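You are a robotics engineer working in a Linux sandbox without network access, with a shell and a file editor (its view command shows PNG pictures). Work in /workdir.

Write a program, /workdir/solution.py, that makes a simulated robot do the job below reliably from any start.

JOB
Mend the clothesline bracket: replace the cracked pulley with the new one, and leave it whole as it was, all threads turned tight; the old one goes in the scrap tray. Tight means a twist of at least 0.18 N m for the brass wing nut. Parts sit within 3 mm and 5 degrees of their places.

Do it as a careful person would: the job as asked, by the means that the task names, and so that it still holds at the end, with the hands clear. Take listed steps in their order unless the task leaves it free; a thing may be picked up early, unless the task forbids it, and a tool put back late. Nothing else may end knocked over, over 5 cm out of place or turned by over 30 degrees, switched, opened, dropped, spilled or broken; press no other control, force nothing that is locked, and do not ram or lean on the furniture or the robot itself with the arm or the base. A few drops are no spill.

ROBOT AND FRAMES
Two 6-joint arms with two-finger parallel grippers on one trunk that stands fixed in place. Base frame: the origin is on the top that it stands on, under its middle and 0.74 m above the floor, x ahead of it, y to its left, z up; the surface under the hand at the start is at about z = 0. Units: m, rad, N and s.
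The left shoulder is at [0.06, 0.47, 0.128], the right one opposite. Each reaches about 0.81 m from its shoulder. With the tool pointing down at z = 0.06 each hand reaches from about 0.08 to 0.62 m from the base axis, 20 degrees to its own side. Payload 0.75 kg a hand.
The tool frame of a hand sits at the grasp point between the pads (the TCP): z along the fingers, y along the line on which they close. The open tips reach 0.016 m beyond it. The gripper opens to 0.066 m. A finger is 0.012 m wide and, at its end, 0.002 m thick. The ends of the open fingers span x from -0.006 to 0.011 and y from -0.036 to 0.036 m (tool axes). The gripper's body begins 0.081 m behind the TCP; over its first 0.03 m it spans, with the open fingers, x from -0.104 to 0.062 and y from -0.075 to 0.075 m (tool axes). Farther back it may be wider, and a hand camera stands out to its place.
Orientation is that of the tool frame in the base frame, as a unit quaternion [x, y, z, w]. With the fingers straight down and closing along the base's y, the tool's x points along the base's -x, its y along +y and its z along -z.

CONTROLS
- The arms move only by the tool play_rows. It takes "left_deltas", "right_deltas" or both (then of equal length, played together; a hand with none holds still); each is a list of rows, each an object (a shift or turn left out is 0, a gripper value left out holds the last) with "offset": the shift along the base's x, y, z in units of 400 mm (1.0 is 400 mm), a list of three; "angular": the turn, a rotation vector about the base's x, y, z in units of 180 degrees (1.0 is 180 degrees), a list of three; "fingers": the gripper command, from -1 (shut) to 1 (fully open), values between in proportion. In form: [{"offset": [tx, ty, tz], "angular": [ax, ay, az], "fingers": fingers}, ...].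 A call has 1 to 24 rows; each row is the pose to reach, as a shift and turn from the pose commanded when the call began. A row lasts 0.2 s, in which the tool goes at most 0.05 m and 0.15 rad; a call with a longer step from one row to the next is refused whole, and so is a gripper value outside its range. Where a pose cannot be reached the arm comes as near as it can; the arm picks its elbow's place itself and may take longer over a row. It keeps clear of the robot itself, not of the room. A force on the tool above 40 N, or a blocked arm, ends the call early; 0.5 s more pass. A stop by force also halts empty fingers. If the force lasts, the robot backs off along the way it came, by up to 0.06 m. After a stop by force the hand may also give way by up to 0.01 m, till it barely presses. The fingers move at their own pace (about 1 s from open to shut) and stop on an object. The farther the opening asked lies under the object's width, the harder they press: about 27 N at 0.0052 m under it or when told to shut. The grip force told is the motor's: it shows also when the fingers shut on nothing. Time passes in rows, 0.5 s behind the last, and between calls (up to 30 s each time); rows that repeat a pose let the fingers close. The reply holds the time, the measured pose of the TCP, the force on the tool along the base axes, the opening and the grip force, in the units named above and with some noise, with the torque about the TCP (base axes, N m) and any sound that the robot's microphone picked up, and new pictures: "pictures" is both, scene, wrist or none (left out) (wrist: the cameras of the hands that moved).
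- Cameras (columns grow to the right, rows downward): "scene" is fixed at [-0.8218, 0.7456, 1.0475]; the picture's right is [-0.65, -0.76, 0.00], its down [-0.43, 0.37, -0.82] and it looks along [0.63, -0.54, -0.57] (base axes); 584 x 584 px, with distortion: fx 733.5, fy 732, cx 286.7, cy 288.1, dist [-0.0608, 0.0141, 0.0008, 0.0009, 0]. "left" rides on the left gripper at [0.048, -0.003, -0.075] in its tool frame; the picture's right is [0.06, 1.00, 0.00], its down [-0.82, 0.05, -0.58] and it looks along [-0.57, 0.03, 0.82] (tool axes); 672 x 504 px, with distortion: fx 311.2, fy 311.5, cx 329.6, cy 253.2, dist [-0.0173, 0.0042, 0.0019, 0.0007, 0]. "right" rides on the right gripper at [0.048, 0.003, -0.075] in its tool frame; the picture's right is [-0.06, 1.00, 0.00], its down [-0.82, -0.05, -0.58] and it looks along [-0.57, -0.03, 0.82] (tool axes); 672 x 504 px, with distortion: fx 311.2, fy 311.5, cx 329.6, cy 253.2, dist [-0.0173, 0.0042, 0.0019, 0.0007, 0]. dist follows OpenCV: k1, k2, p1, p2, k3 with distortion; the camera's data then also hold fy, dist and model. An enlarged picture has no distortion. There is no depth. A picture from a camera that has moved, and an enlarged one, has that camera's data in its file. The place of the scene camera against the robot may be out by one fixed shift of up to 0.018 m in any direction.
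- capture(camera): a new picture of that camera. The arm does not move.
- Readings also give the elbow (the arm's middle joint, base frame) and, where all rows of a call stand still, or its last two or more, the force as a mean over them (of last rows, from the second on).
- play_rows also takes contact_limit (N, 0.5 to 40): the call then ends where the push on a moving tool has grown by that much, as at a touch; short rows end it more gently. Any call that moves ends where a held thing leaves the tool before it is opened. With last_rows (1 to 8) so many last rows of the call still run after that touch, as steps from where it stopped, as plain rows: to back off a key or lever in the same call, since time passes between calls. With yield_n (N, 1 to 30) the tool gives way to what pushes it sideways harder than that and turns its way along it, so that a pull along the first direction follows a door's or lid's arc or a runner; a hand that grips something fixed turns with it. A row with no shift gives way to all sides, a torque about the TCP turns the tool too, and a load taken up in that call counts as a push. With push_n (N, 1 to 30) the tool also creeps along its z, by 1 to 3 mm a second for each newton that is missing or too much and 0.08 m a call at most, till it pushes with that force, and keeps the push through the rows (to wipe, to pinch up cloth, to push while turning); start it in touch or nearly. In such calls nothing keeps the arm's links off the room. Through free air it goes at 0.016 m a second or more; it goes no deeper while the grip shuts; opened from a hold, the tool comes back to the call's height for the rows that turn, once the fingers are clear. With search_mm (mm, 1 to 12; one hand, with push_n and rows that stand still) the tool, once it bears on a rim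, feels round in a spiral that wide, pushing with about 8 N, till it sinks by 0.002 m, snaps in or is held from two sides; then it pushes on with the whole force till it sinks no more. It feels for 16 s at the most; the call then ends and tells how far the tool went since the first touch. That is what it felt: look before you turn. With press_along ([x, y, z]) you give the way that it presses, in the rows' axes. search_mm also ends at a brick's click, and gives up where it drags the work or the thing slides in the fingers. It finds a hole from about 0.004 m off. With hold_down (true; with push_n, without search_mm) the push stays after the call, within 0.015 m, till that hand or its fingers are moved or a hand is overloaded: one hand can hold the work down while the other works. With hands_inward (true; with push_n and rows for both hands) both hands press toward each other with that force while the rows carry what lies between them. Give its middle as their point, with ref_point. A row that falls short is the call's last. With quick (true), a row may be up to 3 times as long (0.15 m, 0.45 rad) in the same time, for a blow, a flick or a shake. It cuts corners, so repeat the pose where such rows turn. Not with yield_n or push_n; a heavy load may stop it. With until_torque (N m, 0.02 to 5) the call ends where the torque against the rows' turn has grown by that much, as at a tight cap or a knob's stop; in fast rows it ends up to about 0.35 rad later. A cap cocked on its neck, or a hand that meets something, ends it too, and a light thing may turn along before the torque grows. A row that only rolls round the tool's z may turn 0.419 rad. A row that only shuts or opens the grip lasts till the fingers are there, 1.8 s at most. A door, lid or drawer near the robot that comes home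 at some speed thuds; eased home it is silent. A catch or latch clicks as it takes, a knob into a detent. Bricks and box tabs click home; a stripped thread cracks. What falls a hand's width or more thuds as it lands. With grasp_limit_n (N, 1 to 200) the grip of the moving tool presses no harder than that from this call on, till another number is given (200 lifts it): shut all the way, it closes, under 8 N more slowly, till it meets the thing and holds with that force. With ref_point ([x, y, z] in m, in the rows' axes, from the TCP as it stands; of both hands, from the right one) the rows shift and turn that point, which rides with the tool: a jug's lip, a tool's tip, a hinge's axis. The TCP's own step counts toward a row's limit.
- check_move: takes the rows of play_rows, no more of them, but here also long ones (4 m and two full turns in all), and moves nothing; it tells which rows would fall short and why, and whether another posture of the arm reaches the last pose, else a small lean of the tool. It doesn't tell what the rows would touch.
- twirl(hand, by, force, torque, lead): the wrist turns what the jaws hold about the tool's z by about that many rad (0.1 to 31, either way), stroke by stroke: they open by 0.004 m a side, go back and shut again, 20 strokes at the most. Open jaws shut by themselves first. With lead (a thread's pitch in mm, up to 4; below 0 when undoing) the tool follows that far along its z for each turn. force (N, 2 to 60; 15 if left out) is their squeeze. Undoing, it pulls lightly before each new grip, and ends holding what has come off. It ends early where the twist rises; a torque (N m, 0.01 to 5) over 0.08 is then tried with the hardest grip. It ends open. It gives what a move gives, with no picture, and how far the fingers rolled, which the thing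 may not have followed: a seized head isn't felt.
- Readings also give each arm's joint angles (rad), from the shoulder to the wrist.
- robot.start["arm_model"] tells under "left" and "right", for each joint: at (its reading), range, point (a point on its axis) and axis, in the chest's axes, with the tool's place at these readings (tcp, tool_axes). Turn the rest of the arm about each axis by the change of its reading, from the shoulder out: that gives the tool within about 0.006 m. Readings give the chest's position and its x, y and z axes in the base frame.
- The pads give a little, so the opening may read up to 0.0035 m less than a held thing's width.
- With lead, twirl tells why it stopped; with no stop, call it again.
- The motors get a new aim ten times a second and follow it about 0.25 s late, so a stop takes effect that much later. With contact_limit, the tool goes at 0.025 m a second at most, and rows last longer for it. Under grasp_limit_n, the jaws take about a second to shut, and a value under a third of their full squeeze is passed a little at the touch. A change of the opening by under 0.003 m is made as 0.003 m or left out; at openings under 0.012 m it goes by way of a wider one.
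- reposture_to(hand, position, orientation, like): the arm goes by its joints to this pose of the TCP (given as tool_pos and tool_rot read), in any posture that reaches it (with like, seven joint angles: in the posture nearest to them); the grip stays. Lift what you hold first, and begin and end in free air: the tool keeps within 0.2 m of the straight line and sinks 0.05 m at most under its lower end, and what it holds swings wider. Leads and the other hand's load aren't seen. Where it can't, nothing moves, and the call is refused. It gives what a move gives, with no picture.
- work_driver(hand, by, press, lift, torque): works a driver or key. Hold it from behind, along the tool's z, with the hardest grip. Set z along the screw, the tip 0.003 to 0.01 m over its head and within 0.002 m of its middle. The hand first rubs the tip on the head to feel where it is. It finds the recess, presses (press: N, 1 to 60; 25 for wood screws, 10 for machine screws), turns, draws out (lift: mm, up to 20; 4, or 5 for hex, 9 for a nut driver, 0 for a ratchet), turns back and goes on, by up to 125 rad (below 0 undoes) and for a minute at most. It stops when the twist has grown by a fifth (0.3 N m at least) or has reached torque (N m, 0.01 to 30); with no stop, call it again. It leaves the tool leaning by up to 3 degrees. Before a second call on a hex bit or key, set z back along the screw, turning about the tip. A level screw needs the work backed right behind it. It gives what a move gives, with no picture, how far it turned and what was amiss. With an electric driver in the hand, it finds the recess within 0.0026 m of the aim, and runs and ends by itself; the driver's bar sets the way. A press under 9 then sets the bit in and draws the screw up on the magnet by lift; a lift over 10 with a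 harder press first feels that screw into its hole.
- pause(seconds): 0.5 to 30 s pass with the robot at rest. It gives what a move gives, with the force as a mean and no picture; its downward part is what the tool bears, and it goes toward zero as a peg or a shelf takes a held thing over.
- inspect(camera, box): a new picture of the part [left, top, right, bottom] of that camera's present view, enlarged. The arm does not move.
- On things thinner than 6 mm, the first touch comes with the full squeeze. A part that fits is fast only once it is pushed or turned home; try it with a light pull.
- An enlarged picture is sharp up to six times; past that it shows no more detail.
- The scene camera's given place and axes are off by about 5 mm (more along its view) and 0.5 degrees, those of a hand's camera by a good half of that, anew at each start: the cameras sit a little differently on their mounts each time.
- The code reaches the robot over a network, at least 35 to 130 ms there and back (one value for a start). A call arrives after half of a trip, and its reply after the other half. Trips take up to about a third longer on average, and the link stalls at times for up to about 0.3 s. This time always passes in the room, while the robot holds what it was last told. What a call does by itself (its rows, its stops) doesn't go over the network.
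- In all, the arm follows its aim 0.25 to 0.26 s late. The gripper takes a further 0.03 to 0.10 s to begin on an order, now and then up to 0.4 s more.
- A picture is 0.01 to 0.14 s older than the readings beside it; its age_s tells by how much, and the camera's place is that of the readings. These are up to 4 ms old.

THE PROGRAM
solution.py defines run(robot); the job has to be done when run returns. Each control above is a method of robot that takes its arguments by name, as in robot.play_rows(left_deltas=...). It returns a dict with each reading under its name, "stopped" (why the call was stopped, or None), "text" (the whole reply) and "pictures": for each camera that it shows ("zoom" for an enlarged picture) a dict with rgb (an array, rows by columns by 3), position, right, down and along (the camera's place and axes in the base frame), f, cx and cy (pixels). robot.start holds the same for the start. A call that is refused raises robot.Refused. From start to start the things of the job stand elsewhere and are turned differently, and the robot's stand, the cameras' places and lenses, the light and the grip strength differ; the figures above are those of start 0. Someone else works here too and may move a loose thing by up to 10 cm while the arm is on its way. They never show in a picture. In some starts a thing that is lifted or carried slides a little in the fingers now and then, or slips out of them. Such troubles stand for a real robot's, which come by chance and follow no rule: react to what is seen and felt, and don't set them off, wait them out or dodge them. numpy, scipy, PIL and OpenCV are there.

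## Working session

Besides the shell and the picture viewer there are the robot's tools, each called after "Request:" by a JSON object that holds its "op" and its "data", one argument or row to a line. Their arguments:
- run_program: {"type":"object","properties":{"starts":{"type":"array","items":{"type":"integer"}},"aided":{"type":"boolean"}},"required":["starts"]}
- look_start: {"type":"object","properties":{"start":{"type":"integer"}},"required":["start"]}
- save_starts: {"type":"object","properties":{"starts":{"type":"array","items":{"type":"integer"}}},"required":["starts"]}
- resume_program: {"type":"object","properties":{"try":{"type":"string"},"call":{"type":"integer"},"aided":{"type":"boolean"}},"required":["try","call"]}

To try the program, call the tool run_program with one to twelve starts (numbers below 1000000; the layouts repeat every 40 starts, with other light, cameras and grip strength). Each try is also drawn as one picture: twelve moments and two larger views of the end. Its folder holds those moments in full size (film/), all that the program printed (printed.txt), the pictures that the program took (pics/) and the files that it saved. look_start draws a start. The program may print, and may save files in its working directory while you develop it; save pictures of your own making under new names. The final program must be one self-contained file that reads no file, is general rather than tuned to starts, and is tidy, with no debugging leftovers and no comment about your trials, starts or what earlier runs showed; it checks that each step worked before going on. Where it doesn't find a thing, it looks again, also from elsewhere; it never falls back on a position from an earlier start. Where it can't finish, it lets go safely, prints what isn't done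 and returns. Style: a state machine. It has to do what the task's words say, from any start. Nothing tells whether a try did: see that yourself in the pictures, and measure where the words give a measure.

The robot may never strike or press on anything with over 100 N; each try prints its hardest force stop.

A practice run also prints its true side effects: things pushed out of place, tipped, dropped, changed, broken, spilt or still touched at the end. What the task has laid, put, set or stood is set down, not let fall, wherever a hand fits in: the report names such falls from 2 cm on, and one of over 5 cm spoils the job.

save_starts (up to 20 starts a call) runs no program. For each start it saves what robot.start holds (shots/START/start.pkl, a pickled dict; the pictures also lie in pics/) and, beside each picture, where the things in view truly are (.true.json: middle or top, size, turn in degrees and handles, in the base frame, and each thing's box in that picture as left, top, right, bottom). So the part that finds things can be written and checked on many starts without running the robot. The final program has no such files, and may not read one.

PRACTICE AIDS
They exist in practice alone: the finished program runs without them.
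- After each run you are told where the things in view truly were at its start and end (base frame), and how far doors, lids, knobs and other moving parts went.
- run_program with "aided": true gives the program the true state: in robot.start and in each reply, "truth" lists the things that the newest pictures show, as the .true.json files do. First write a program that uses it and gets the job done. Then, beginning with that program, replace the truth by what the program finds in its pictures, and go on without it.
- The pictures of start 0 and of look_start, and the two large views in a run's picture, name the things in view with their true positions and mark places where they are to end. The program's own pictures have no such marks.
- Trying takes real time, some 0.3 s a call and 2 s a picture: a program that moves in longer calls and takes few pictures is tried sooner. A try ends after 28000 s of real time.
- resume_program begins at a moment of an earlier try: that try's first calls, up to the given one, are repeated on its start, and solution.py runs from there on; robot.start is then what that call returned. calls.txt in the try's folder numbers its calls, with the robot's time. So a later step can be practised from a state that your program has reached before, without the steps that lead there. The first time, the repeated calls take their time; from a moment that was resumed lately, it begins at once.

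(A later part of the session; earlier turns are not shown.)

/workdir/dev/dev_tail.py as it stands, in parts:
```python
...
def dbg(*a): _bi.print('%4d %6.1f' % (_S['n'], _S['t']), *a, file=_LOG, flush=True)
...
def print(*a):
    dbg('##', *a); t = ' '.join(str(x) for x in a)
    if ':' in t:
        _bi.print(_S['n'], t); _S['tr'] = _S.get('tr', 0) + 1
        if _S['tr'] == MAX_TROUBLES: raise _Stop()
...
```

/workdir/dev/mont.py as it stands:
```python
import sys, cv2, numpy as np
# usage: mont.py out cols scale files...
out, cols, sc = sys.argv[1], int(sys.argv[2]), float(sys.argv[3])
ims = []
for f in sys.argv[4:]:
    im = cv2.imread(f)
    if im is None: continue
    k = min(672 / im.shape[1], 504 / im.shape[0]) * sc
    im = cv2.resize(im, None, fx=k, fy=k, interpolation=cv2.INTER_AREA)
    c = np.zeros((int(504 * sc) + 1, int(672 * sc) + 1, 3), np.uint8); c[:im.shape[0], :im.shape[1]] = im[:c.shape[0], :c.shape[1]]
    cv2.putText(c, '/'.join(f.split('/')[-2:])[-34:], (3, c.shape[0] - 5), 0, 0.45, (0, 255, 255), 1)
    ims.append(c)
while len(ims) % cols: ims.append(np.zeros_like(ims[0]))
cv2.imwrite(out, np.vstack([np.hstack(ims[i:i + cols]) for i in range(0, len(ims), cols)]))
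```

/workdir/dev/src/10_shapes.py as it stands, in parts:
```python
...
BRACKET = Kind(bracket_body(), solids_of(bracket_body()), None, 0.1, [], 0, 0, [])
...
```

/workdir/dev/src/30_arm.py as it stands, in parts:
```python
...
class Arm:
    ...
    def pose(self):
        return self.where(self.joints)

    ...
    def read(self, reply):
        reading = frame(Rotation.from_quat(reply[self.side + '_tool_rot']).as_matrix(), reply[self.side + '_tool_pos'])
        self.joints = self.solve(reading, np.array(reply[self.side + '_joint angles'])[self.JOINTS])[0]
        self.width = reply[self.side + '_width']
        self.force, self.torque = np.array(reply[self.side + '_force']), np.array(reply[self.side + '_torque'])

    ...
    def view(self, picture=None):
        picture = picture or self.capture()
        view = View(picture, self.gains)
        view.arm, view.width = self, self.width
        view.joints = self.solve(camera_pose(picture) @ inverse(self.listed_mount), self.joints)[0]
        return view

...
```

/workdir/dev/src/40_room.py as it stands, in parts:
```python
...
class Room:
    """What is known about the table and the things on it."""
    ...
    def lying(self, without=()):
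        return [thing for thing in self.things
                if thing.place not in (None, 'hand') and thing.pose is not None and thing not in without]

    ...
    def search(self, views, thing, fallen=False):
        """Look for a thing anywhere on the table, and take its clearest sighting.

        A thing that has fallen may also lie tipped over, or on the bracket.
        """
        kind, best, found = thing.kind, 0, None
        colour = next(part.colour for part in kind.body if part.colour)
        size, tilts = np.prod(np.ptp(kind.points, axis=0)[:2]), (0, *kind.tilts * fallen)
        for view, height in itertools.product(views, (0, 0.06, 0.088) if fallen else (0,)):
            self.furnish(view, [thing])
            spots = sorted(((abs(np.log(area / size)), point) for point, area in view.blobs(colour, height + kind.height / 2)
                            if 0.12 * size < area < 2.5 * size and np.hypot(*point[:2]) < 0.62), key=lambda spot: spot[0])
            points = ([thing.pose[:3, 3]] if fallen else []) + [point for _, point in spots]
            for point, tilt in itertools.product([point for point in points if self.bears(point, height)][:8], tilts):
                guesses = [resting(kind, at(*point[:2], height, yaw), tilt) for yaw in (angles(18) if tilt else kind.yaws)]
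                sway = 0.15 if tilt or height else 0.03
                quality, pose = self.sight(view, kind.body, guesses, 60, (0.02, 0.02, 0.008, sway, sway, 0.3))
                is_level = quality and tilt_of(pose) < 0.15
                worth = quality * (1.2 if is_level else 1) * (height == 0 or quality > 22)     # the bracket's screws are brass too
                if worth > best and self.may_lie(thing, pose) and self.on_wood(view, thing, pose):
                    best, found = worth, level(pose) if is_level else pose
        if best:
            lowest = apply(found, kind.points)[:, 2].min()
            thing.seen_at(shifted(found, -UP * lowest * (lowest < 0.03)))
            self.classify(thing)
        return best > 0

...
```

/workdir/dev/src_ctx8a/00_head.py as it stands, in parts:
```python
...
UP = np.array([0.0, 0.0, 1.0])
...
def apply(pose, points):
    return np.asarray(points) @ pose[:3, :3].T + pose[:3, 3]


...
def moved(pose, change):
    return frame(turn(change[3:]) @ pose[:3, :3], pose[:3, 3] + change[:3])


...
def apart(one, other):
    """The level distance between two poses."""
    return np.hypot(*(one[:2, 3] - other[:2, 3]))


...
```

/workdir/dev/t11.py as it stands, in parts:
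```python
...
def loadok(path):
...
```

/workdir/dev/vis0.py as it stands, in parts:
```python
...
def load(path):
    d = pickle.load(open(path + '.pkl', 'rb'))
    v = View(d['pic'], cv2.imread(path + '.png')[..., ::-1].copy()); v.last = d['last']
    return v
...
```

```bash
cd /workdir/dev; cat > t18.py <<'E'
exec(open('/workdir/dev/t11.py').read().split("if __name__")[0])
import re
from multiprocessing import Pool
cv2.setNumThreads(1)
FITS = []
_tr = Room.trace
def tr(view, body, pose, spread):
    fit = view.fit(body, lambda x: moved(pose, x), np.diag(spread))
    q = fit.edges * fit.support ** 3 * (fit.support > 0.65 and fit.edges > 15)
    FITS.append((q, fit.support, fit.edges, moved(pose, fit.values)))
    return q, moved(pose, fit.values)
Room.trace = staticmethod(tr)
def one(r):
    f = r[8]; v, body, where, held, d = loadok(f); n = int(f.split('/')[1][1:5])
    l = [l for l in open('/workdir/runs/' + f.split('/')[0] + '/dbg.txt') if int(l.split()[0]) == n and 'search' in l][0]
    m = re.search(r'TRUE (\[.*?\]) y(-?\d+) t(\d+)', l); c = np.array(eval(m.group(1))) / 1e3
    room = Room([]); room.furnish = lambda *a, **k: None; room.bracket = [w for b, w in v.below if len(b) == len(BRACKET.body)][0]
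    th = room.nuts[0]; th.pose = where
    for o in room.things: o.place = None
    for b, w in v.below:
        for o in room.things[1:]:
            if len(b) == len(o.kind.body) and b[-1].colour == o.kind.body[-1].colour and np.allclose(b[0].points[0], o.kind.body[0].points[0]): o.pose, o.place = w, 'table'
    FITS.clear(); ok = room.search([v], th, False)
    if not ok: return int(m.group(3)), '%s true t%s z%.0f none' % (f, m.group(3), c[2] * 1e3)
    q, s, e, p = max((x for x in FITS if apart(x[3], th.pose) < 1e-6), key=lambda x: x[0])
    return int(m.group(3)), '%s true t%s z%.0f d%.2f sup %.2f edges %d q %.0f err %.0f' % (f, m.group(3), c[2] * 1e3, r[1], s, e, q, 1e3 * np.linalg.norm(apply(th.pose, UP * 0.0105) - c))
R = pickle.load(open('/tmp/R.pkl', 'rb'))
print(len(R))
with Pool() as p:
    for t, s in sorted(p.map(one, R, 1)):
        if 'none' not in s or t < 10: print(s)
E
time python3 t18.py 2>&1 | cut -c1-110
```

```text
374
032_start41/v0288_search true t0 z105 none
032_start41/v0292_search true t0 z105 none
032_start45/v0159_search true t0 z105 none
032_start45/v0163_search true t0 z105 none
032_start49/v0298_search true t0 z11 none
032_start49/v0302_search true t0 z11 none
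032_start49/v0310_search true t0 z11 none
032_start92/v0189_search true t0 z99 none
032_start92/v0193_search true t0 z99 none
032_start92/v0218_search true t0 z99 none
032_start92/v0222_search true t0 z99 none
033_start41/v0155_search true t0 z11 d0.28 sup 0.98 edges 46 q 43 err 3
033_start41/v0160_search true t0 z11 d0.19 sup 1.00 edges 72 q 72 err 1
033_start44/v0162_search true t0 z99 none
033_start44/v0166_search true t0 z99 none
033_start44/v0330_search true t0 z99 none
033_start44/v0334_search true t0 z99 none
033_start45/v0311_search true t0 z11 none
033_start46/v0172_search true t0 z11 d0.36 sup 0.96 edges 47 q 41 err 5
033_start46/v0176_search true t0 z11 d0.19 sup 1.00 edges 71 q 71 err 4
033_start46/v0312_search true t0 z99 none
033_start46/v0316_search true t0 z99 none
033_start46/v0746_search true t0 z11 d0.28 sup 1.00 edges 47 q 47 err 8
033_start46/v0750_search true t0 z11 d0.19 sup 0.97 edges 69 q 63 err 8
033_start47/v0172_search true t0 z105 none
033_start47/v0176_search true t0 z105 none
034_start41/v0609_search true t0 z11 d0.28 sup 0.88 edges 45 q 31 err 3
034_start41/v0613_search true t0 z11 d0.18 sup 0.96 edges 70 q 62 err 6
034_start41/v0743_search true t0 z11 d0.27 sup 0.86 edges 37 q 24 err 6
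034_start41/v0748_search true t0 z11 d0.19 sup 0.91 edges 63 q 48 err 6
034_start42/v0168_search true t0 z105 none
034_start42/v0174_search true t0 z105 none
034_start45/v0251_search true t0 z99 none
034_start45/v0307_search true t0 z99 none
034_start45/v0415_search true t0 z99 none
034_start45/v0525_search true t0 z99 none
034_start45/v0549_search true t0 z99 none
034_start45/v0641_search true t0 z99 none
034_start45/v0687_search true t0 z99 none
034_start45/v0709_search true t0 z99 none
034_start45/v0841_search true t0 z99 none
034_start48/v0159_search true t0 z99 none
034_start48/v0163_search true t0 z99 none
034_start48/v0357_search true t0 z105 none
034_start48/v0363_search true t0 z105 none
034_start49/v0368_search true t0 z11 none
034_start49/v0376_search true t0 z11 none
034_start49/v0456_search true t0 z11 d0.28 sup 0.67 edges 44 q 13 err 215
034_start49/v0738_search true t0 z11 d0.26 sup 0.66 edges 45 q 13 err 213
034_start49/v0769_search true t0 z11 none
034_start49/v0773_search true t0 z11 none
032_start49/v0328_search true t90 z7 d0.31 sup 0.77 edges 20 q 9 err 13
033_start41/v0560_search true t90 z7 d0.19 sup 0.81 edges 21 q 11 err 117
033_start41/v0594_search true t90 z7 d0.19 sup 0.70 edges 16 q 5 err 119
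033_start41/v0643_search true t90 z7 d0.18 sup 0.80 edges 16 q 8 err 119
033_start42/v0205_search true t90 z7 d0.28 sup 0.73 edges 36 q 14 err 5
033_start49/v0152_search true t90 z7 d0.28 sup 0.68 edges 27 q 8 err 5
033_start41/v0291_search true t116 z6 d0.34 sup 0.66 edges 23 q 7 err 6
034_start45/v0736_search true t116 z6 d0.36 sup 0.69 edges 24 q 8 err 13
034_start42/v0357_search true t156 z15 d0.32 sup 0.68 edges 26 q 8 err 15
034_start42/v0394_search true t156 z15 d0.30 sup 0.71 edges 30 q 11 err 12
034_start41/v0186_search true t180 z11 d0.28 sup 0.72 edges 39 q 15 err 7
034_start41/v0237_search true t180 z11 d0.28 sup 0.77 edges 40 q 18 err 8
034_start41/v0288_search true t180 z11 d0.28 sup 0.79 edges 42 q 21 err 7
034_start41/v0327_search true t180 z11 d0.28 sup 0.75 edges 40 q 17 err 8
034_start41/v0377_search true t180 z11 d0.28 sup 0.77 edges 41 q 19 err 8
034_start41/v0442_search true t180 z11 d0.28 sup 0.78 edges 39 q 19 err 10
034_start49/v0733_search true t180 z11 d0.29 sup 0.95 edges 39 q 34 err 8
034_start49/v0827_search true t180 z11 d0.27 sup 0.80 edges 41 q 21 err 4
034_start49/v0832_search true t180 z11 d0.19 sup 0.75 edges 60 q 25 err 5
034_start49/v0846_search true t180 z11 d0.19 sup 0.69 edges 49 q 16 err 8
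034_start49/v0864_search true t180 z11 d0.19 sup 0.65 edges 45 q 12 err 8
034_start49/v0874_search true t180 z11 d0.28 sup 0.67 edges 32 q 9 err 6
034_start49/v0896_search true t180 z11 d0.21 sup 0.70 edges 46 q 16 err 6
034_start49/v0910_search true t180 z11 d0.19 sup 0.66 edges 47 q 14 err 7
real	5m25.626s
user	10m39.348s
sys	0m1.734s
```

```bash
cd /workdir/dev; python3 mont.py /tmp/m.jpg 2 0.8 ../runs/034_start49/v0773_search.jpg ../runs/032_start49/v0298_search*.jpg ../runs/034_start49/v0368_search*.jpg ../runs/032_start92/v0218_search*.jpg; grep -E '^ *(773|769|368) ' ../runs/034_start49/dbg.txt | grep search; grep -E '^ *(298) ' ../runs/032_start49/dbg.txt | grep search
```

```text
 368  780.4   search wing nut True astray 0.11/10 [176.0, -219.1, 69.9] y-42 t112.7 TRUE [75.0, -246.0, 11.0] y-171 t0 err [94.1, 20.1, 54.8]
 769 1524.5   search wing nut True table 0.17/8 [75.3, -234.6, 0.0] y-159 t0.0 TRUE [73.0, -238.0, 11.0] y-161 t0 err [2.3, 3.4, -0.5]
 773 1535.5   search wing nut True table 0.86/6 [74.5, -233.4, 0.0] y-161 t0.0 TRUE [73.0, -238.0, 11.0] y-161 t0 err [1.5, 4.6, -0.5]
 298  637.1   search wing nut True astray 0.23/18 [174.6, -214.4, 70.7] y-43 t110.6 TRUE [314.0, -315.0, 11.0] y90 t0 err [-146.5, 93.9, 56.0]
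```

View /tmp/m.jpg

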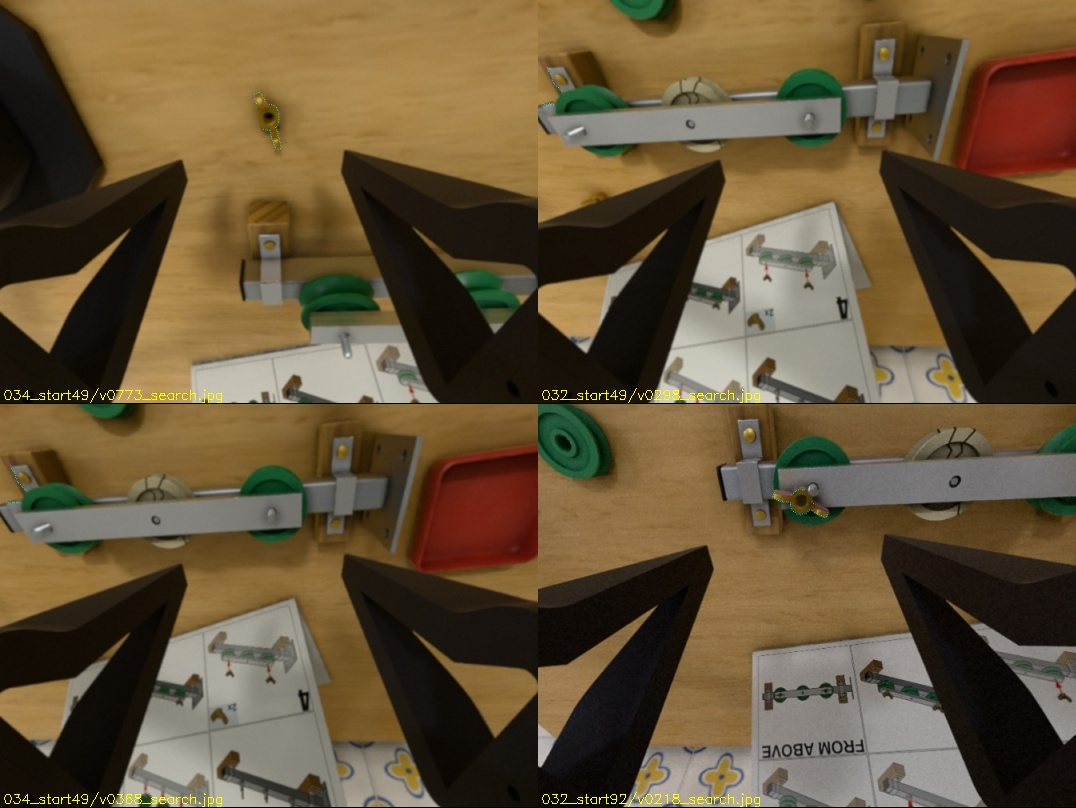

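```bash
cd /workdir/dev; cat > t19.py <<'E'
exec(open('/workdir/dev/t18.py').read().split("R = pickle")[0])
R = pickle.load(open('/tmp/R.pkl', 'rb'))
_ml, _ow = Room.may_lie, Room.on_wood
def ml(s, th, p):
    r = _ml(s, th, p); print('may_lie', r, p[:3, 3], [(o.name, o.pose[:3, 3]) for o in s.lying([th])]); return r
def ow(v, th, p):
    r = _ow(v, th, p); print('on_wood', r); return r
Room.may_lie, Room.on_wood = ml, staticmethod(ow)
for r in R:
    if r[8] in ('034_start49/v0773_search', '034_start49/v0769_search'):
        print(one(r)); print([(round(q), round(s, 2), e, p[:3, 3].round(3).tolist()) for q, s, e, p in FITS])
E
python3 t19.py; diff <(grep -A4 'def nut_body' src_ctx7a/10_shapes.py) <(grep -A4 'def nut_body' src/10_shapes.py)
```

```text
may_lie True [ 0.4835 -0.2242  0.0021] [('wing nut', array([ 0.0756, -0.2441,  0.    ])), ('keeper bar', array([ 0.1972, -0.0969,  0.0798])), ('cracked pulley', array([0.2326, 0.2017, 0.0077])), ('new pulley', array([ 0.1978, -0.0979,  0.0571])), ('scrap tray', array([0.2328, 0.2004, 0.0039]))]
on_wood False
may_lie False [ 0.0753 -0.2346 -0.0033] [('wing nut', array([ 0.0756, -0.2441,  0.    ])), ('keeper bar', array([ 0.1972, -0.0969,  0.0798])), ('cracked pulley', array([0.2326, 0.2017, 0.0077])), ('new pulley', array([ 0.1978, -0.0979,  0.0571])), ('scrap tray', array([0.2328, 0.2004, 0.0039]))]
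may_lie True [ 0.6862 -0.0441  0.0021] [('wing nut', array([ 0.0756, -0.2441,  0.    ])), ('keeper bar', array([ 0.1972, -0.0969,  0.0798])), ('cracked pulley', array([0.2326, 0.2017, 0.0077])), ('new pulley', array([ 0.1978, -0.0979,  0.0571])), ('scrap tray', array([0.2328, 0.2004, 0.0039]))]
on_wood False
(0, '034_start49/v0769_search true t0 z11 none')
[(0, np.float64(0.4), np.int64(17), [0.151, -0.234, 0.001]), (0, np.float64(0.48), np.int64(19), [0.153, -0.236, -0.001]), (0, np.float64(0.41), np.int64(17), [0.152, -0.234, -0.001]), (0, np.float64(0.34), np.int64(14), [0.151, -0.235, 0.001]), (0, np.float64(0.06), np.int64(2), [0.369, -0.221, 0.001]), (0, np.float64(0.19), np.int64(6), [0.385, -0.218, 0.005]), (0, np.float64(0.08), np.int64(2), [0.37, -0.221, 0.002]), (0, np.float64(0.07), np.int64(2), [0.368, -0.214, 0.0]), (0, np.float64(0.11), np.int64(4), [0.149, 0.038, -0.001]), (0, np.float64(0.12), np.int64(4), [0.152, 0.036, -0.001]), (0, np.float64(0.08), np.int64(3), [0.149, 0.045, 0.0]), (0, np.float64(0.13), np.int64(4), [0.154, 0.037, -0.0]), (5, np.float64(0.67), np.int64(18), [0.484, -0.224, 0.002]), (0, np.float64(0.17), np.int64(5), [0.392, -0.225, 0.004]), (0, np.float64(0.17), np.int64(5), [0.391, -0.222, 0.002]), (0, np.float64(0.2), np.int64(6), [0.39, -0.219, 0.003]), (35, np.float64(1.0), np.int64(35), [0.075, -0.235, -0.003]), (35, np.float64(1.0), np.int64(35), [0.075, -0.234, -0.003]), (34, np.float64(1.0), np.int64(34), [0.075, -0.234, -0.003]), (35, np.float64(1.0), np.int64(35), [0.076, -0.235, -0.004]), (6, np.float64(0.68), np.int64(19), [0.53, -0.118, 0.002]), (0, np.float64(0.57), np.int64(16), [0.531, -0.118, 0.002]), (23, np.float64(0.96), np.int64(26), [0.686, -0.044, 0.002]), (0, np.float64(0.58), np.int64(15), [0.533, -0.123, -0.0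]), (0, np.float64(0.08), np.int64(3), [0.156, -0.225, 0.001]), (0, np.float64(0.38), np.int64(16), [0.152, -0.233, 0.0]), (0, np.float64(0.0), np.int64(0), [0.134, -0.279, -0.0]), (0, np.float64(0.0), np.int64(0), [0.134, -0.277, -0.0]), (0, np.float64(0.23), np.int64(7), [0.319, -0.03, -0.0]), (0, np.float64(0.32), np.int64(9), [0.32, -0.03, 0.001]), (0, np.float64(0.32), np.int64(9), [0.321, -0.029, 0.001]), (0, np.float64(0.27), np.int64(8), [0.322, -0.032, 0.001])]
may_lie False [ 0.0744 -0.2334 -0.0014] [('wing nut', array([ 0.0756, -0.2441,  0.    ])), ('keeper bar', array([ 0.1974, -0.0969,  0.0798])), ('cracked pulley', array([0.2326, 0.2017, 0.0077])), ('new pulley', array([ 0.1979, -0.0979,  0.0571])), ('scrap tray', array([0.2328, 0.2004, 0.0039]))]
(0, '034_start49/v0773_search true t0 z11 none')
[(0, np.float64(0.0), np.int64(0), [0.423, -0.135, 0.0]), (0, np.float64(0.0), np.int64(0), [0.423, -0.135, 0.0]), (0, np.float64(0.0), np.int64(0), [0.418, -0.136, 0.0]), (0, np.float64(0.32), np.int64(19), [0.155, -0.239, 0.001]), (0, 0.0, 0, [0.162, -0.239, -0.013]), (0, np.float64(0.0), np.int64(0), [0.149, -0.237, 0.0]), (0, np.float64(0.25), np.int64(15), [0.151, -0.238, 0.005]), (0, np.float64(0.42), np.int64(15), [0.525, -0.214, -0.0]), (0, np.float64(0.38), np.int64(14), [0.51, -0.216, 0.004]), (0, np.float64(0.31), np.int64(10), [0.525, -0.215, -0.0]), (0, np.float64(0.46), np.int64(16), [0.519, -0.216, 0.002]), (54, np.float64(0.98), np.int64(57), [0.075, -0.233, -0.002]), (54, np.float64(0.98), np.int64(57), [0.074, -0.233, -0.001]), (58, np.float64(1.0), np.int64(58), [0.074, -0.233, -0.001]), (0, 0.0, 0, [0.632, -0.074, 0.0]), (0, 0.0, 0, [0.632, -0.074, 0.0]), (0, 0.0, 0, [0.632, -0.074, 0.0]), (0, 0.0, 0, [0.632, -0.074, 0.0]), (0, 0.0, 0, [0.255, -0.269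, 0.0]), (0, np.float64(0.0), np.int64(0), [0.276, -0.261, 0.0]), (0, np.float64(0.0), np.int64(0), [0.255, -0.268, 0.0]), (0, np.float64(0.0), np.int64(0), [0.255, -0.269, 0.0]), (0, np.float64(0.15), np.int64(7), [0.148, -0.248, -0.001]), (0, np.float64(0.0), np.int64(0), [0.153, -0.227, 0.0]), (0, np.float64(0.24), np.int64(14), [0.152, -0.229, 0.004]), (0, np.float64(0.14), np.int64(7), [0.155, -0.228, 0.0])]
2c2
<     wing = ((5, 2.5), (7, 2.5), (15, 7.3), (18, 12.8), (17.6, 19), (15.5, 21), (12.5, 21), (5.5, 10.5))
---
>     wing = ((5, 2.8), (10, 3.9), (14.7, 7.7), (18, 12.5), (18, 18.7), (15.5, 20.8), (12.3, 21), (10.8, 19.5), (5.5, 10.5))
```

```bash
cd /workdir/dev; sed -i 's/worth = quality \* (1.2 if is_level else 1)/worth = quality * (1.35 if is_level else 1)/' src/40_room.py; grep -n 'worth = quality' src/40_room.py; ./build.sh 1 8; cat scan.py; cat tight.py
```

```text
190:                worth = quality * (1.35 if is_level else 1) * (height == 0 or quality > 22)     # the bracket's screws are brass too
1758 ../solution.py
import sys, re, glob, numpy as np
# scan.py RUN : slides in the hand, things that moved, big errors, put costs
for f in sorted(glob.glob(f'/workdir/runs/{sys.argv[1]}_start*/dbg.txt')):
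    out, last, state, true = [], None, '', {}
    for l in open(f):
        n = l.split()[0] if l.strip() else ''
        if '##' in l: state = l.split('##')[1].strip()[:14]; last = None
        m = re.search(r'hold (.*?) True .*?\] \[(.*?)\] y(\S+) t(\S+)', l)
        if m:
            p = np.array(eval(m[2])); t = float(m[4])
            if last is not None and (np.linalg.norm(p - last[0]) > 2.0 or abs(t - last[1]) > 5): out.append(f'slide@{n} {m[1][:6]} {(p - last[0]).round(1).tolist()} t{t - last[1]:.0f}')
            last = p, t
        if re.search(r'(hold|follow) .* False', l): out.append(f"FAIL@{n} {l.split()[2]} {l.split()[3]}")
        m = re.search(r'(follow|search|hold) (.*?) (True|False) .*TRUE \[(.*?)\].*err \[(.*?)\]', l)
        if m:
            e = np.array(eval(m[5])); c = np.array(eval(m[4]))
            if m[3] == 'True' and np.linalg.norm(e) > 18: out.append(f'ERR@{n} {m[2][:6]} {e.round().tolist()}')
            if m[1] != 'hold' and m[2] != 'wing nut' and true.get(m[2]) is not None and np.linalg.norm(c - true[m[2]]) > 15: out.append(f'moved@{n} {m[2][:7]} {(c - true[m[2]]).round().tolist()}')
            true[m[2]] = c if m[1] != 'hold' else None
        m = re.search(r'settle \d .*? t\S+ \[(.*?)\] F \[(.*?)\]', l)
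        if m and np.linalg.norm(eval(m[1])) > 4: out.append(f'bump@{n} {state} [{m[1]}]')
    print(f.split('/')[-2], '; '.join(out[:14]))
import sys, re, glob, numpy as np
for f in sorted(sum((glob.glob(f'/workdir/runs/{r}_start*/dbg.txt') for r in sys.argv[1:]), [])):
    L = open(f).read().split('\n'); on = False; out = []; cur = ''
    for l in L:
        if '##' in l:
            if cur: out.append(cur); cur = ''
            on = 'tighten' in l or 'inspect' in l
        if not on: continue
        m = re.search(r'twist (\S+) Tz (\S+) F (.*?\]) w (\S+) j7 (\S+)', l)
        if m: cur += (' |%s@%s' % (m[2], m[5]) if float(m[1]) < -0.07 else ' %s' % m[2][1:])
        m = re.search(r'follow wing.*TRUE \[(.*?)\] y(\S+)', l)
        if m and (float(m[1].split(',')[2]) < 99.5) and not cur.endswith('y%d' % ((-90 - int(m[2]) + 90) % 180 - 90)): cur += ' y%d' % ((-90 - int(m[2]) + 90) % 180 - 90)
    if cur: out.append(cur)
    print(f.split('/')[-2]); [print('    ', o[-190:]) for o in out]
```

Request:
{"op": "run_program", "data": {
  "starts": [240,241,242,243,244,245,246,247,248,249,250,251]
}}

```text
start 240: the program ran to its end; ended at 1920 s after 946 calls; force stops 0; side effects: none; picture: runs/035_start240/film.png
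truly, at the start (base frame, m): pulley middle [0.195, -0.015, 0.068], turned -90.0 degrees; pulley middle [0.234, -0.332, 0.009], turned -114.0 degrees; pulley middle [0.195, -0.195, 0.068], turned -90.0 degrees; keeper bar middle [0.195, -0.105, 0.083], turned -90.0 degrees; brass wing nut middle [0.195, -0.015, 0.099], turned -90.0 degrees; brass wing nut middle [0.195, -0.195, 0.099], turned -90.0 degrees; cracked pulley middle [0.195, -0.105, 0.068], turned -90.0 degrees; scrap tray top [0.23, 0.195, 0.004], turned -86.0 degrees; leaflet middle [0.492, -0.034, 0.133], turned -73.0 degrees; scrap tray middle [0.23, 0.195, 0.014], turned -86.0 degrees
truly, at the end (base frame, m): pulley middle [0.195, -0.016, 0.068], turned -90.0 degrees; pulley middle [0.195, -0.105, 0.068], turned -167.0 degrees; pulley middle [0.195, -0.195, 0.068], turned -90.0 degrees; keeper bar middle [0.195, -0.105, 0.083], turned -90.0 degrees; brass wing nut middle [0.195, -0.015, 0.099], turned 55.0 degrees; brass wing nut middle [0.195, -0.195, 0.099], turned 52.0 degrees; cracked pulley middle [0.228, 0.196, 0.013], turned -175.0 degrees; scrap tray top [0.23, 0.195, 0.004], turned -86.0 degrees; scrap tray middle [0.23, 0.195, 0.014], turned -86.0 degrees
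946 Done: the bracket is mended.
calls 946 time 1919.4

start 241: the program ran to its end; ended at 1990 s after 930 calls; force stops 0; side effects: none; picture: runs/035_start241/film.png
truly, at the start (base frame, m): pulley middle [0.195, -0.015, 0.068], turned -90.0 degrees; pulley middle [0.233, -0.379, 0.009], turned 146.0 degrees; pulley middle [0.195, -0.195, 0.068], turned -90.0 degrees; keeper bar middle [0.195, -0.105, 0.083], turned -90.0 degrees; brass wing nut middle [0.195, -0.015, 0.099], turned -90.0 degrees; brass wing nut middle [0.195, -0.195, 0.099], turned -90.0 degrees; cracked pulley middle [0.195, -0.105, 0.068], turned -90.0 degrees; scrap tray top [0.23, 0.195, 0.004], turned -86.0 degrees; leaflet middle [0.452, -0.192, 0.133], turned -96.0 degrees; scrap tray middle [0.23, 0.195, 0.014], turned -86.0 degrees
truly, at the end (base frame, m): pulley middle [0.195, -0.015, 0.068], turned -90.0 degrees; pulley middle [0.195, -0.105, 0.068], turned 172.0 degrees; pulley middle [0.195, -0.195, 0.068], turned -90.0 degrees; keeper bar middle [0.195, -0.106, 0.083], turned -90.0 degrees; brass wing nut middle [0.195, -0.015, 0.099], turned -127.0 degrees; brass wing nut middle [0.195, -0.195, 0.099], turned 51.0 degrees; cracked pulley middle [0.224, 0.2, 0.013], turned -155.0 degrees; scrap tray top [0.23, 0.199, 0.004], turned -86.0 degrees; scrap tray middle [0.23, 0.199, 0.014], turned -86.0 degrees; leaflet middle [0.452, -0.192, 0.133], turned -96.0 degrees
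930 Done: the bracket is mended.
calls 930 time 1990.1

start 242: the program ran to its end; ended at 2150 s after 986 calls; force stops 0; side effects: none; picture: runs/035_start242/film.png
truly, at the start (base frame, m): pulley middle [0.195, -0.015, 0.068], turned -90.0 degrees; pulley middle [0.179, -0.377, 0.009], turned 133.0 degrees; pulley middle [0.195, -0.195, 0.068], turned -90.0 degrees; keeper bar middle [0.195, -0.105, 0.083], turned -90.0 degrees; brass wing nut middle [0.195, -0.015, 0.099], turned -90.0 degrees; brass wing nut middle [0.195, -0.195, 0.099], turned -90.0 degrees; cracked pulley middle [0.195, -0.105, 0.068], turned -90.0 degrees; scrap tray top [0.23, 0.195, 0.004], turned -86.0 degrees; leaflet middle [0.419, -0.163, 0.133], turned -83.0 degrees; scrap tray middle [0.23, 0.195, 0.014], turned -86.0 degrees
truly, at the end (base frame, m): pulley middle [0.195, -0.015, 0.068], turned -90.0 degrees; pulley middle [0.195, -0.105, 0.068], turned 14.0 degrees; pulley middle [0.195, -0.195, 0.068], turned -90.0 degrees; keeper bar middle [0.196, -0.106, 0.083], turned -90.0 degrees; brass wing nut middle [0.195, -0.015, 0.099], turned 54.0 degrees; brass wing nut middle [0.195, -0.195, 0.099], turned 51.0 degrees; cracked pulley middle [0.24, 0.187, 0.013], turned -37.0 degrees; scrap tray top [0.23, 0.195, 0.004], turned -86.0 degrees; scrap tray middle [0.23, 0.195, 0.014], turned -86.0 degrees; leaflet middle [0.419, -0.163, 0.133], turned -83.0 degrees
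986 Done: the bracket is mended.
calls 986 time 2149.8

start 243: the program ran to its end; ended at 1818 s after 873 calls; force stops 0; side effects: none; picture: runs/035_start243/film.png
truly, at the start (base frame, m): pulley middle [0.155, -0.035, 0.068], turned 90.0 degrees; pulley middle [0.235, 0.372, 0.009], turned 14.0 degrees; pulley middle [0.155, 0.145, 0.068], turned 90.0 degrees; keeper bar middle [0.155, 0.055, 0.083], turned 90.0 degrees; brass wing nut middle [0.155, -0.035, 0.099], turned 90.0 degrees; brass wing nut middle [0.155, 0.145, 0.099], turned 90.0 degrees; cracked pulley middle [0.155, 0.055, 0.068], turned 90.0 degrees; scrap tray top [0.12, -0.245, 0.004], turned 94.0 degrees; scrap tray middle [0.12, -0.245, 0.014], turned 94.0 degrees
truly, at the end (base frame, m): pulley middle [0.155, -0.035, 0.068], turned 90.0 degrees; pulley middle [0.155, 0.055, 0.068], turned 106.0 degrees; pulley middle [0.155, 0.145, 0.068], turned 90.0 degrees; keeper bar middle [0.154, 0.055, 0.083], turned 90.0 degrees; brass wing nut middle [0.155, -0.035, 0.099], turned -129.0 degrees; brass wing nut middle [0.155, 0.145, 0.099], turned -126.0 degrees; cracked pulley middle [0.121, -0.25, 0.013], turned -175.0 degrees; scrap tray top [0.12, -0.249, 0.004], turned 94.0 degrees; scrap tray middle [0.12, -0.249, 0.014], turned 94.0 degrees
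873 Done: the bracket is mended.
calls 873 time 1817.6

start 244: the program ran to its end; ended at 1688 s after 852 calls; force stops 0; side effects: none; picture: runs/035_start244/film.png
truly, at the start (base frame, m): pulley middle [0.105, -0.035, 0.068], turned 90.0 degrees; pulley middle [0.22, 0.351, 0.009], turned -81.0 degrees; pulley middle [0.105, 0.145, 0.068], turned 90.0 degrees; keeper bar middle [0.105, 0.055, 0.083], turned 90.0 degrees; brass wing nut middle [0.105, -0.035, 0.099], turned 90.0 degrees; brass wing nut middle [0.105, 0.145, 0.099], turned 90.0 degrees; cracked pulley middle [0.105, 0.055, 0.068], turned 90.0 degrees; scrap tray top [0.07, -0.245, 0.004], turned 94.0 degrees; scrap tray middle [0.07, -0.245, 0.014], turned 94.0 degrees
truly, at the end (base frame, m): pulley middle [0.105, -0.035, 0.068], turned 90.0 degrees; pulley middle [0.105, 0.054, 0.068], turned 98.0 degrees; pulley middle [0.105, 0.145, 0.068], turned 90.0 degrees; keeper bar middle [0.104, 0.056, 0.083], turned 90.0 degrees; brass wing nut middle [0.105, -0.035, 0.099], turned 53.0 degrees; brass wing nut middle [0.105, 0.145, 0.099], turned -125.0 degrees; cracked pulley middle [0.073, -0.248, 0.013], turned -175.0 degrees; scrap tray top [0.07, -0.245, 0.004], turned 94.0 degrees; scrap tray middle [0.07, -0.245, 0.014], turned 94.0 degrees
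852 Done: the bracket is mended.
calls 852 time 1687.8

start 245: the program ran to its end; ended at 2035 s after 961 calls; force stops 0; side effects: none; picture: runs/035_start245/film.png
truly, at the start (base frame, m): pulley middle [0.195, -0.015, 0.068], turned -90.0 degrees; pulley middle [0.312, -0.244, 0.009], turned 135.0 degrees; pulley middle [0.195, -0.195, 0.068], turned -90.0 degrees; keeper bar middle [0.195, -0.105, 0.083], turned -90.0 degrees; brass wing nut middle [0.195, -0.015, 0.099], turned -90.0 degrees; brass wing nut middle [0.195, -0.195, 0.099], turned -90.0 degrees; cracked pulley middle [0.195, -0.105, 0.068], turned -90.0 degrees; scrap tray top [0.23, 0.195, 0.004], turned -86.0 degrees; leaflet middle [0.487, 0.026, 0.133], turned -85.0 degrees; scrap tray middle [0.23, 0.195, 0.014], turned -86.0 degrees
truly, at the end (base frame, m): pulley middle [0.195, -0.015, 0.068], turned -90.0 degrees; pulley middle [0.195, -0.105, 0.068], turned -136.0 degrees; pulley middle [0.195, -0.195, 0.068], turned -90.0 degrees; keeper bar middle [0.195, -0.104, 0.083], turned -90.0 degrees; brass wing nut middle [0.195, -0.015, 0.099], turned -154.0 degrees; brass wing nut middle [0.195, -0.195, 0.099], turned 51.0 degrees; cracked pulley middle [0.235, 0.194, 0.013], turned -156.0 degrees; scrap tray top [0.23, 0.195, 0.004], turned -86.0 degrees; scrap tray middle [0.23, 0.195, 0.014], turned -86.0 degrees
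961 Done: the bracket is mended.
calls 961 time 2034.7

start 246: the program ran to its end; ended at 1974 s after 908 calls; force stops 0; side effects: none; picture: runs/035_start246/film.png
truly, at the start (base frame, m): pulley middle [0.195, -0.015, 0.068], turned -90.0 degrees; pulley middle [0.128, -0.328, 0.009], turned 130.0 degrees; pulley middle [0.195, -0.195, 0.068], turned -90.0 degrees; keeper bar middle [0.195, -0.105, 0.083], turned -90.0 degrees; brass wing nut middle [0.195, -0.015, 0.099], turned -90.0 degrees; brass wing nut middle [0.195, -0.195, 0.099], turned -90.0 degrees; cracked pulley middle [0.195, -0.105, 0.068], turned -90.0 degrees; scrap tray top [0.23, 0.195, 0.004], turned -86.0 degrees; scrap tray middle [0.23, 0.195, 0.014], turned -86.0 degrees; leaflet middle [0.563, -0.062, 0.133], turned -97.0 degrees
truly, at the end (base frame, m): pulley middle [0.195, -0.015, 0.068], turned -90.0 degrees; pulley middle [0.195, -0.105, 0.068], turned 136.0 degrees; pulley middle [0.195, -0.195, 0.068], turned -90.0 degrees; keeper bar middle [0.195, -0.106, 0.083], turned -90.0 degrees; brass wing nut middle [0.195, -0.015, 0.099], turned -127.0 degrees; brass wing nut middle [0.195, -0.195, 0.099], turned 48.0 degrees; cracked pulley middle [0.233, 0.198, 0.013], turned -165.0 degrees; scrap tray top [0.229, 0.2, 0.004], turned -86.0 degrees; scrap tray middle [0.229, 0.2, 0.014], turned -86.0 degrees
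908 Done: the bracket is mended.
calls 908 time 1973.2

start 247: the program ran to its end; ended at 1844 s after 911 calls; force stops 0; side effects: none; picture: runs/035_start247/film.png
truly, at the start (base frame, m): pulley middle [0.195, -0.015, 0.068], turned -90.0 degrees; pulley middle [0.171, -0.364, 0.009], turned 41.0 degrees; pulley middle [0.195, -0.195, 0.068], turned -90.0 degrees; keeper bar middle [0.195, -0.105, 0.083], turned -90.0 degrees; brass wing nut middle [0.195, -0.015, 0.099], turned -90.0 degrees; brass wing nut middle [0.195, -0.195, 0.099], turned -90.0 degrees; cracked pulley middle [0.195, -0.105, 0.068], turned -90.0 degrees; leaflet middle [0.52, -0.047, 0.133], turned -106.0 degrees; scrap tray middle [0.23, 0.195, 0.014], turned -86.0 degrees
truly, at the end (base frame, m): pulley middle [0.195, -0.015, 0.068], turned -90.0 degrees; pulley middle [0.195, -0.105, 0.068], turned 79.0 degrees; pulley middle [0.195, -0.195, 0.068], turned -90.0 degrees; keeper bar middle [0.196, -0.105, 0.083], turned -90.0 degrees; brass wing nut middle [0.195, -0.015, 0.099], turned -126.0 degrees; brass wing nut middle [0.195, -0.195, 0.099], turned 51.0 degrees; cracked pulley middle [0.228, 0.2, 0.013], turned -173.0 degrees; scrap tray top [0.229, 0.2, 0.004], turned -86.0 degrees; scrap tray middle [0.229, 0.2, 0.014], turned -86.0 degrees
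911 Done: the bracket is mended.
calls 911 time 1843.2

start 248: the program ran to its end; ended at 1864 s after 889 calls; force stops 0; side effects: none; picture: runs/035_start248/film.png
truly, at the start (base frame, m): pulley middle [0.195, -0.015, 0.068], turned -90.0 degrees; pulley middle [0.068, -0.257, 0.009], turned 135.0 degrees; keeper bar middle [0.195, -0.105, 0.083], turned -90.0 degrees; brass wing nut middle [0.195, -0.015, 0.099], turned -90.0 degrees; cracked pulley middle [0.195, -0.105, 0.068], turned -90.0 degrees; scrap tray top [0.23, 0.195, 0.004], turned -86.0 degrees; leaflet middle [0.432, -0.155, 0.133], turned -69.0 degrees; scrap tray middle [0.23, 0.195, 0.014], turned -86.0 degrees
truly, at the end (base frame, m): pulley middle [0.195, -0.016, 0.068], turned -90.0 degrees; pulley middle [0.195, -0.105, 0.068], turned 137.0 degrees; pulley middle [0.195, -0.195, 0.068], turned -90.0 degrees; keeper bar middle [0.195, -0.104, 0.083], turned -90.0 degrees; brass wing nut middle [0.195, -0.015, 0.099], turned -128.0 degrees; brass wing nut middle [0.195, -0.195, 0.099], turned 31.0 degrees; cracked pulley middle [0.23, 0.202, 0.013], turned -176.0 degrees; scrap tray top [0.229, 0.2, 0.004], turned -86.0 degrees; scrap tray middle [0.229, 0.2, 0.014], turned -86.0 degrees; leaflet middle [0.432, -0.155, 0.133], turned -69.0 degrees
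889 Done: the bracket is mended.
calls 889 time 1864.0

start 249: the program did not end by itself; ended at 51 s after 36 calls; force stops 0; side effects: none; picture: runs/035_start249/film.png
truly, at the start (base frame, m): pulley middle [0.195, -0.015, 0.068], turned -90.0 degrees; pulley middle [0.099, -0.153, 0.009], turned 137.0 degrees; pulley middle [0.195, -0.195, 0.068], turned -90.0 degrees; keeper bar middle [0.195, -0.105, 0.083], turned -90.0 degrees; brass wing nut middle [0.195, -0.015, 0.099], turned -90.0 degrees; brass wing nut middle [0.195, -0.195, 0.099], turned -90.0 degrees; cracked pulley middle [0.195, -0.105, 0.068], turned -90.0 degrees; scrap tray top [0.23, 0.195, 0.004], turned -86.0 degrees; scrap tray middle [0.23, 0.195, 0.014], turned -86.0 degrees; leaflet middle [0.49, -0.16, 0.133], turned -71.0 degrees
truly, at the end (base frame, m): pulley middle [0.195, -0.015, 0.068], turned -90.0 degrees; pulley middle [0.099, -0.153, 0.009], turned 137.0 degrees; pulley middle [0.195, -0.195, 0.068], turned -90.0 degrees; keeper bar middle [0.195, -0.105, 0.083], turned -90.0 degrees; brass wing nut middle [0.195, -0.015, 0.099], turned -90.0 degrees; brass wing nut middle [0.195, -0.195, 0.099], turned -90.0 degrees; cracked pulley middle [0.195, -0.105, 0.068], turned -90.0 degrees; scrap tray top [0.23, 0.195, 0.004], turned -86.0 degrees; scrap tray middle [0.23, 0.195, 0.014], turned -86.0 degrees; leaflet middle [0.49, -0.16, 0.133], turned -71.0 degrees

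start 250: the program ran to its end; ended at 2235 s after 892 calls; force stops 0; side effects: none; picture: runs/035_start250/film.png
truly, at the start (base frame, m): pulley middle [0.195, -0.015, 0.068], turned -90.0 degrees; pulley middle [0.272, -0.179, 0.009], turned -10.0 degrees; pulley middle [0.195, -0.195, 0.068], turned -90.0 degrees; keeper bar middle [0.195, -0.105, 0.083], turned -90.0 degrees; brass wing nut middle [0.195, -0.015, 0.099], turned -90.0 degrees; brass wing nut middle [0.195, -0.195, 0.099], turned -90.0 degrees; cracked pulley middle [0.195, -0.105, 0.068], turned -90.0 degrees; scrap tray top [0.23, 0.195, 0.004], turned -86.0 degrees; leaflet middle [0.463, -0.092, 0.133], turned -82.0 degrees; scrap tray middle [0.23, 0.195, 0.014], turned -86.0 degrees
truly, at the end (base frame, m): pulley middle [0.195, -0.015, 0.068], turned -90.0 degrees; pulley middle [0.195, -0.105, 0.068], turned 59.0 degrees; pulley middle [0.195, -0.195, 0.068], turned -90.0 degrees; keeper bar middle [0.196, -0.106, 0.083], turned -90.0 degrees; brass wing nut middle [0.195, -0.015, 0.099], turned -131.0 degrees; brass wing nut middle [0.195, -0.195, 0.099], turned 51.0 degrees; cracked pulley middle [0.23, 0.2, 0.013], turned -175.0 degrees; scrap tray top [0.23, 0.195, 0.004], turned -86.0 degrees; scrap tray middle [0.23, 0.195, 0.014], turned -86.0 degrees; leaflet middle [0.463, -0.092, 0.133], turned -82.0 degrees
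892 Done: the bracket is mended.
calls 892 time 2234.2

start 251: the program ran to its end; ended at 1420 s after 621 calls; force stops 2, the hardest at 42 N; side effects: tendedero keeper is still touched; picture: runs/035_start251/film.png
truly, at the start (base frame, m): pulley middle [0.195, -0.015, 0.068], turned -90.0 degrees; pulley middle [0.153, -0.347, 0.009], turned -72.0 degrees; pulley middle [0.195, -0.195, 0.068], turned -90.0 degrees; keeper bar middle [0.195, -0.105, 0.083], turned -90.0 degrees; brass wing nut middle [0.195, -0.015, 0.099], turned -90.0 degrees; brass wing nut middle [0.195, -0.195, 0.099], turned -90.0 degrees; cracked pulley middle [0.195, -0.105, 0.068], turned -90.0 degrees; scrap tray top [0.23, 0.195, 0.004], turned -86.0 degrees; leaflet middle [0.44, -0.229, 0.133], turned -81.0 degrees; scrap tray middle [0.23, 0.195, 0.014], turned -86.0 degrees
truly, at the end (base frame, m): pulley middle [0.195, -0.016, 0.068], turned -90.0 degrees; pulley middle [0.196, -0.105, 0.068], turned -34.0 degrees; pulley middle [0.195, -0.194, 0.068], turned -90.0 degrees; keeper bar middle [0.27, -0.511, 0.011], turned -90.0 degrees; brass wing nut middle [0.092, -0.093, 0.011], turned 0.0 degrees; cracked pulley middle [0.231, 0.198, 0.013], turned -167.0 degrees; scrap tray top [0.23, 0.195, 0.004], turned -86.0 degrees; leaflet middle [0.44, -0.229, 0.133], turned -81.0 degrees; scrap tray middle [0.23, 0.195, 0.014], turned -86.0 degrees
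556 mount: the keeper bar does not go on
565 recover: the right hand bears on something
575 recover: the right arm fell short: stopped in row 4 (right hand): the force on the tool passed its limit at 40 N (the readings are from after the stop); the commanded pose is now the measured one
584 recover: the right hand bears on something
594 recover: the right hand bears on something
603 recover: the right hand bears on something
613 recover: the right arm fell short: stopped in row 3 (right hand): the force on the tool passed its limit at 42 N (the readings are from after the stop); the commanded pose is now the measured one
621 recover: the right hand bears on something
calls 621 time 1420.2
```

```bash
cd /workdir/runs/035_start249; ls; tail -5 dbg.txt | cut -c1-250; cat printed.txt | tail; tail -5 calls.txt; free -m
```

```text
calls.txt
dbg.txt
film
film.png
pics
printed.txt
solution.py
  36   50.6    align right True ['0.98/131'] [-1.0, 2.3, 1.1] [0.2, -0.4, -0.5]
  36   50.6    align right False ['0.00/0'] [0.0, 0.0, 0.0] [0.0, 0.0, 0.0]
  36   50.6    align right False ['0.00/0'] [0.0, 0.0, 0.0] [0.0, 0.0, 0.0]
  36   50.6   search scrap tray True table 0.91/31 [226.0, 199.7, -2.0] y95 t0.0 
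  36   50.6   search new pulley True table 0.98/122 [104.0, -154.9, 0.0] y-1 t0.0 
32 41.9 s capture
33 43.2 s play_rows
34 43.3 s capture
35 46.9 s play_rows
36 50.6 s play_rows
               total        used        free      shared  buff/cache   available
Mem:            3984         383        3391          13         465        3601
Swap:              0           0           0
```

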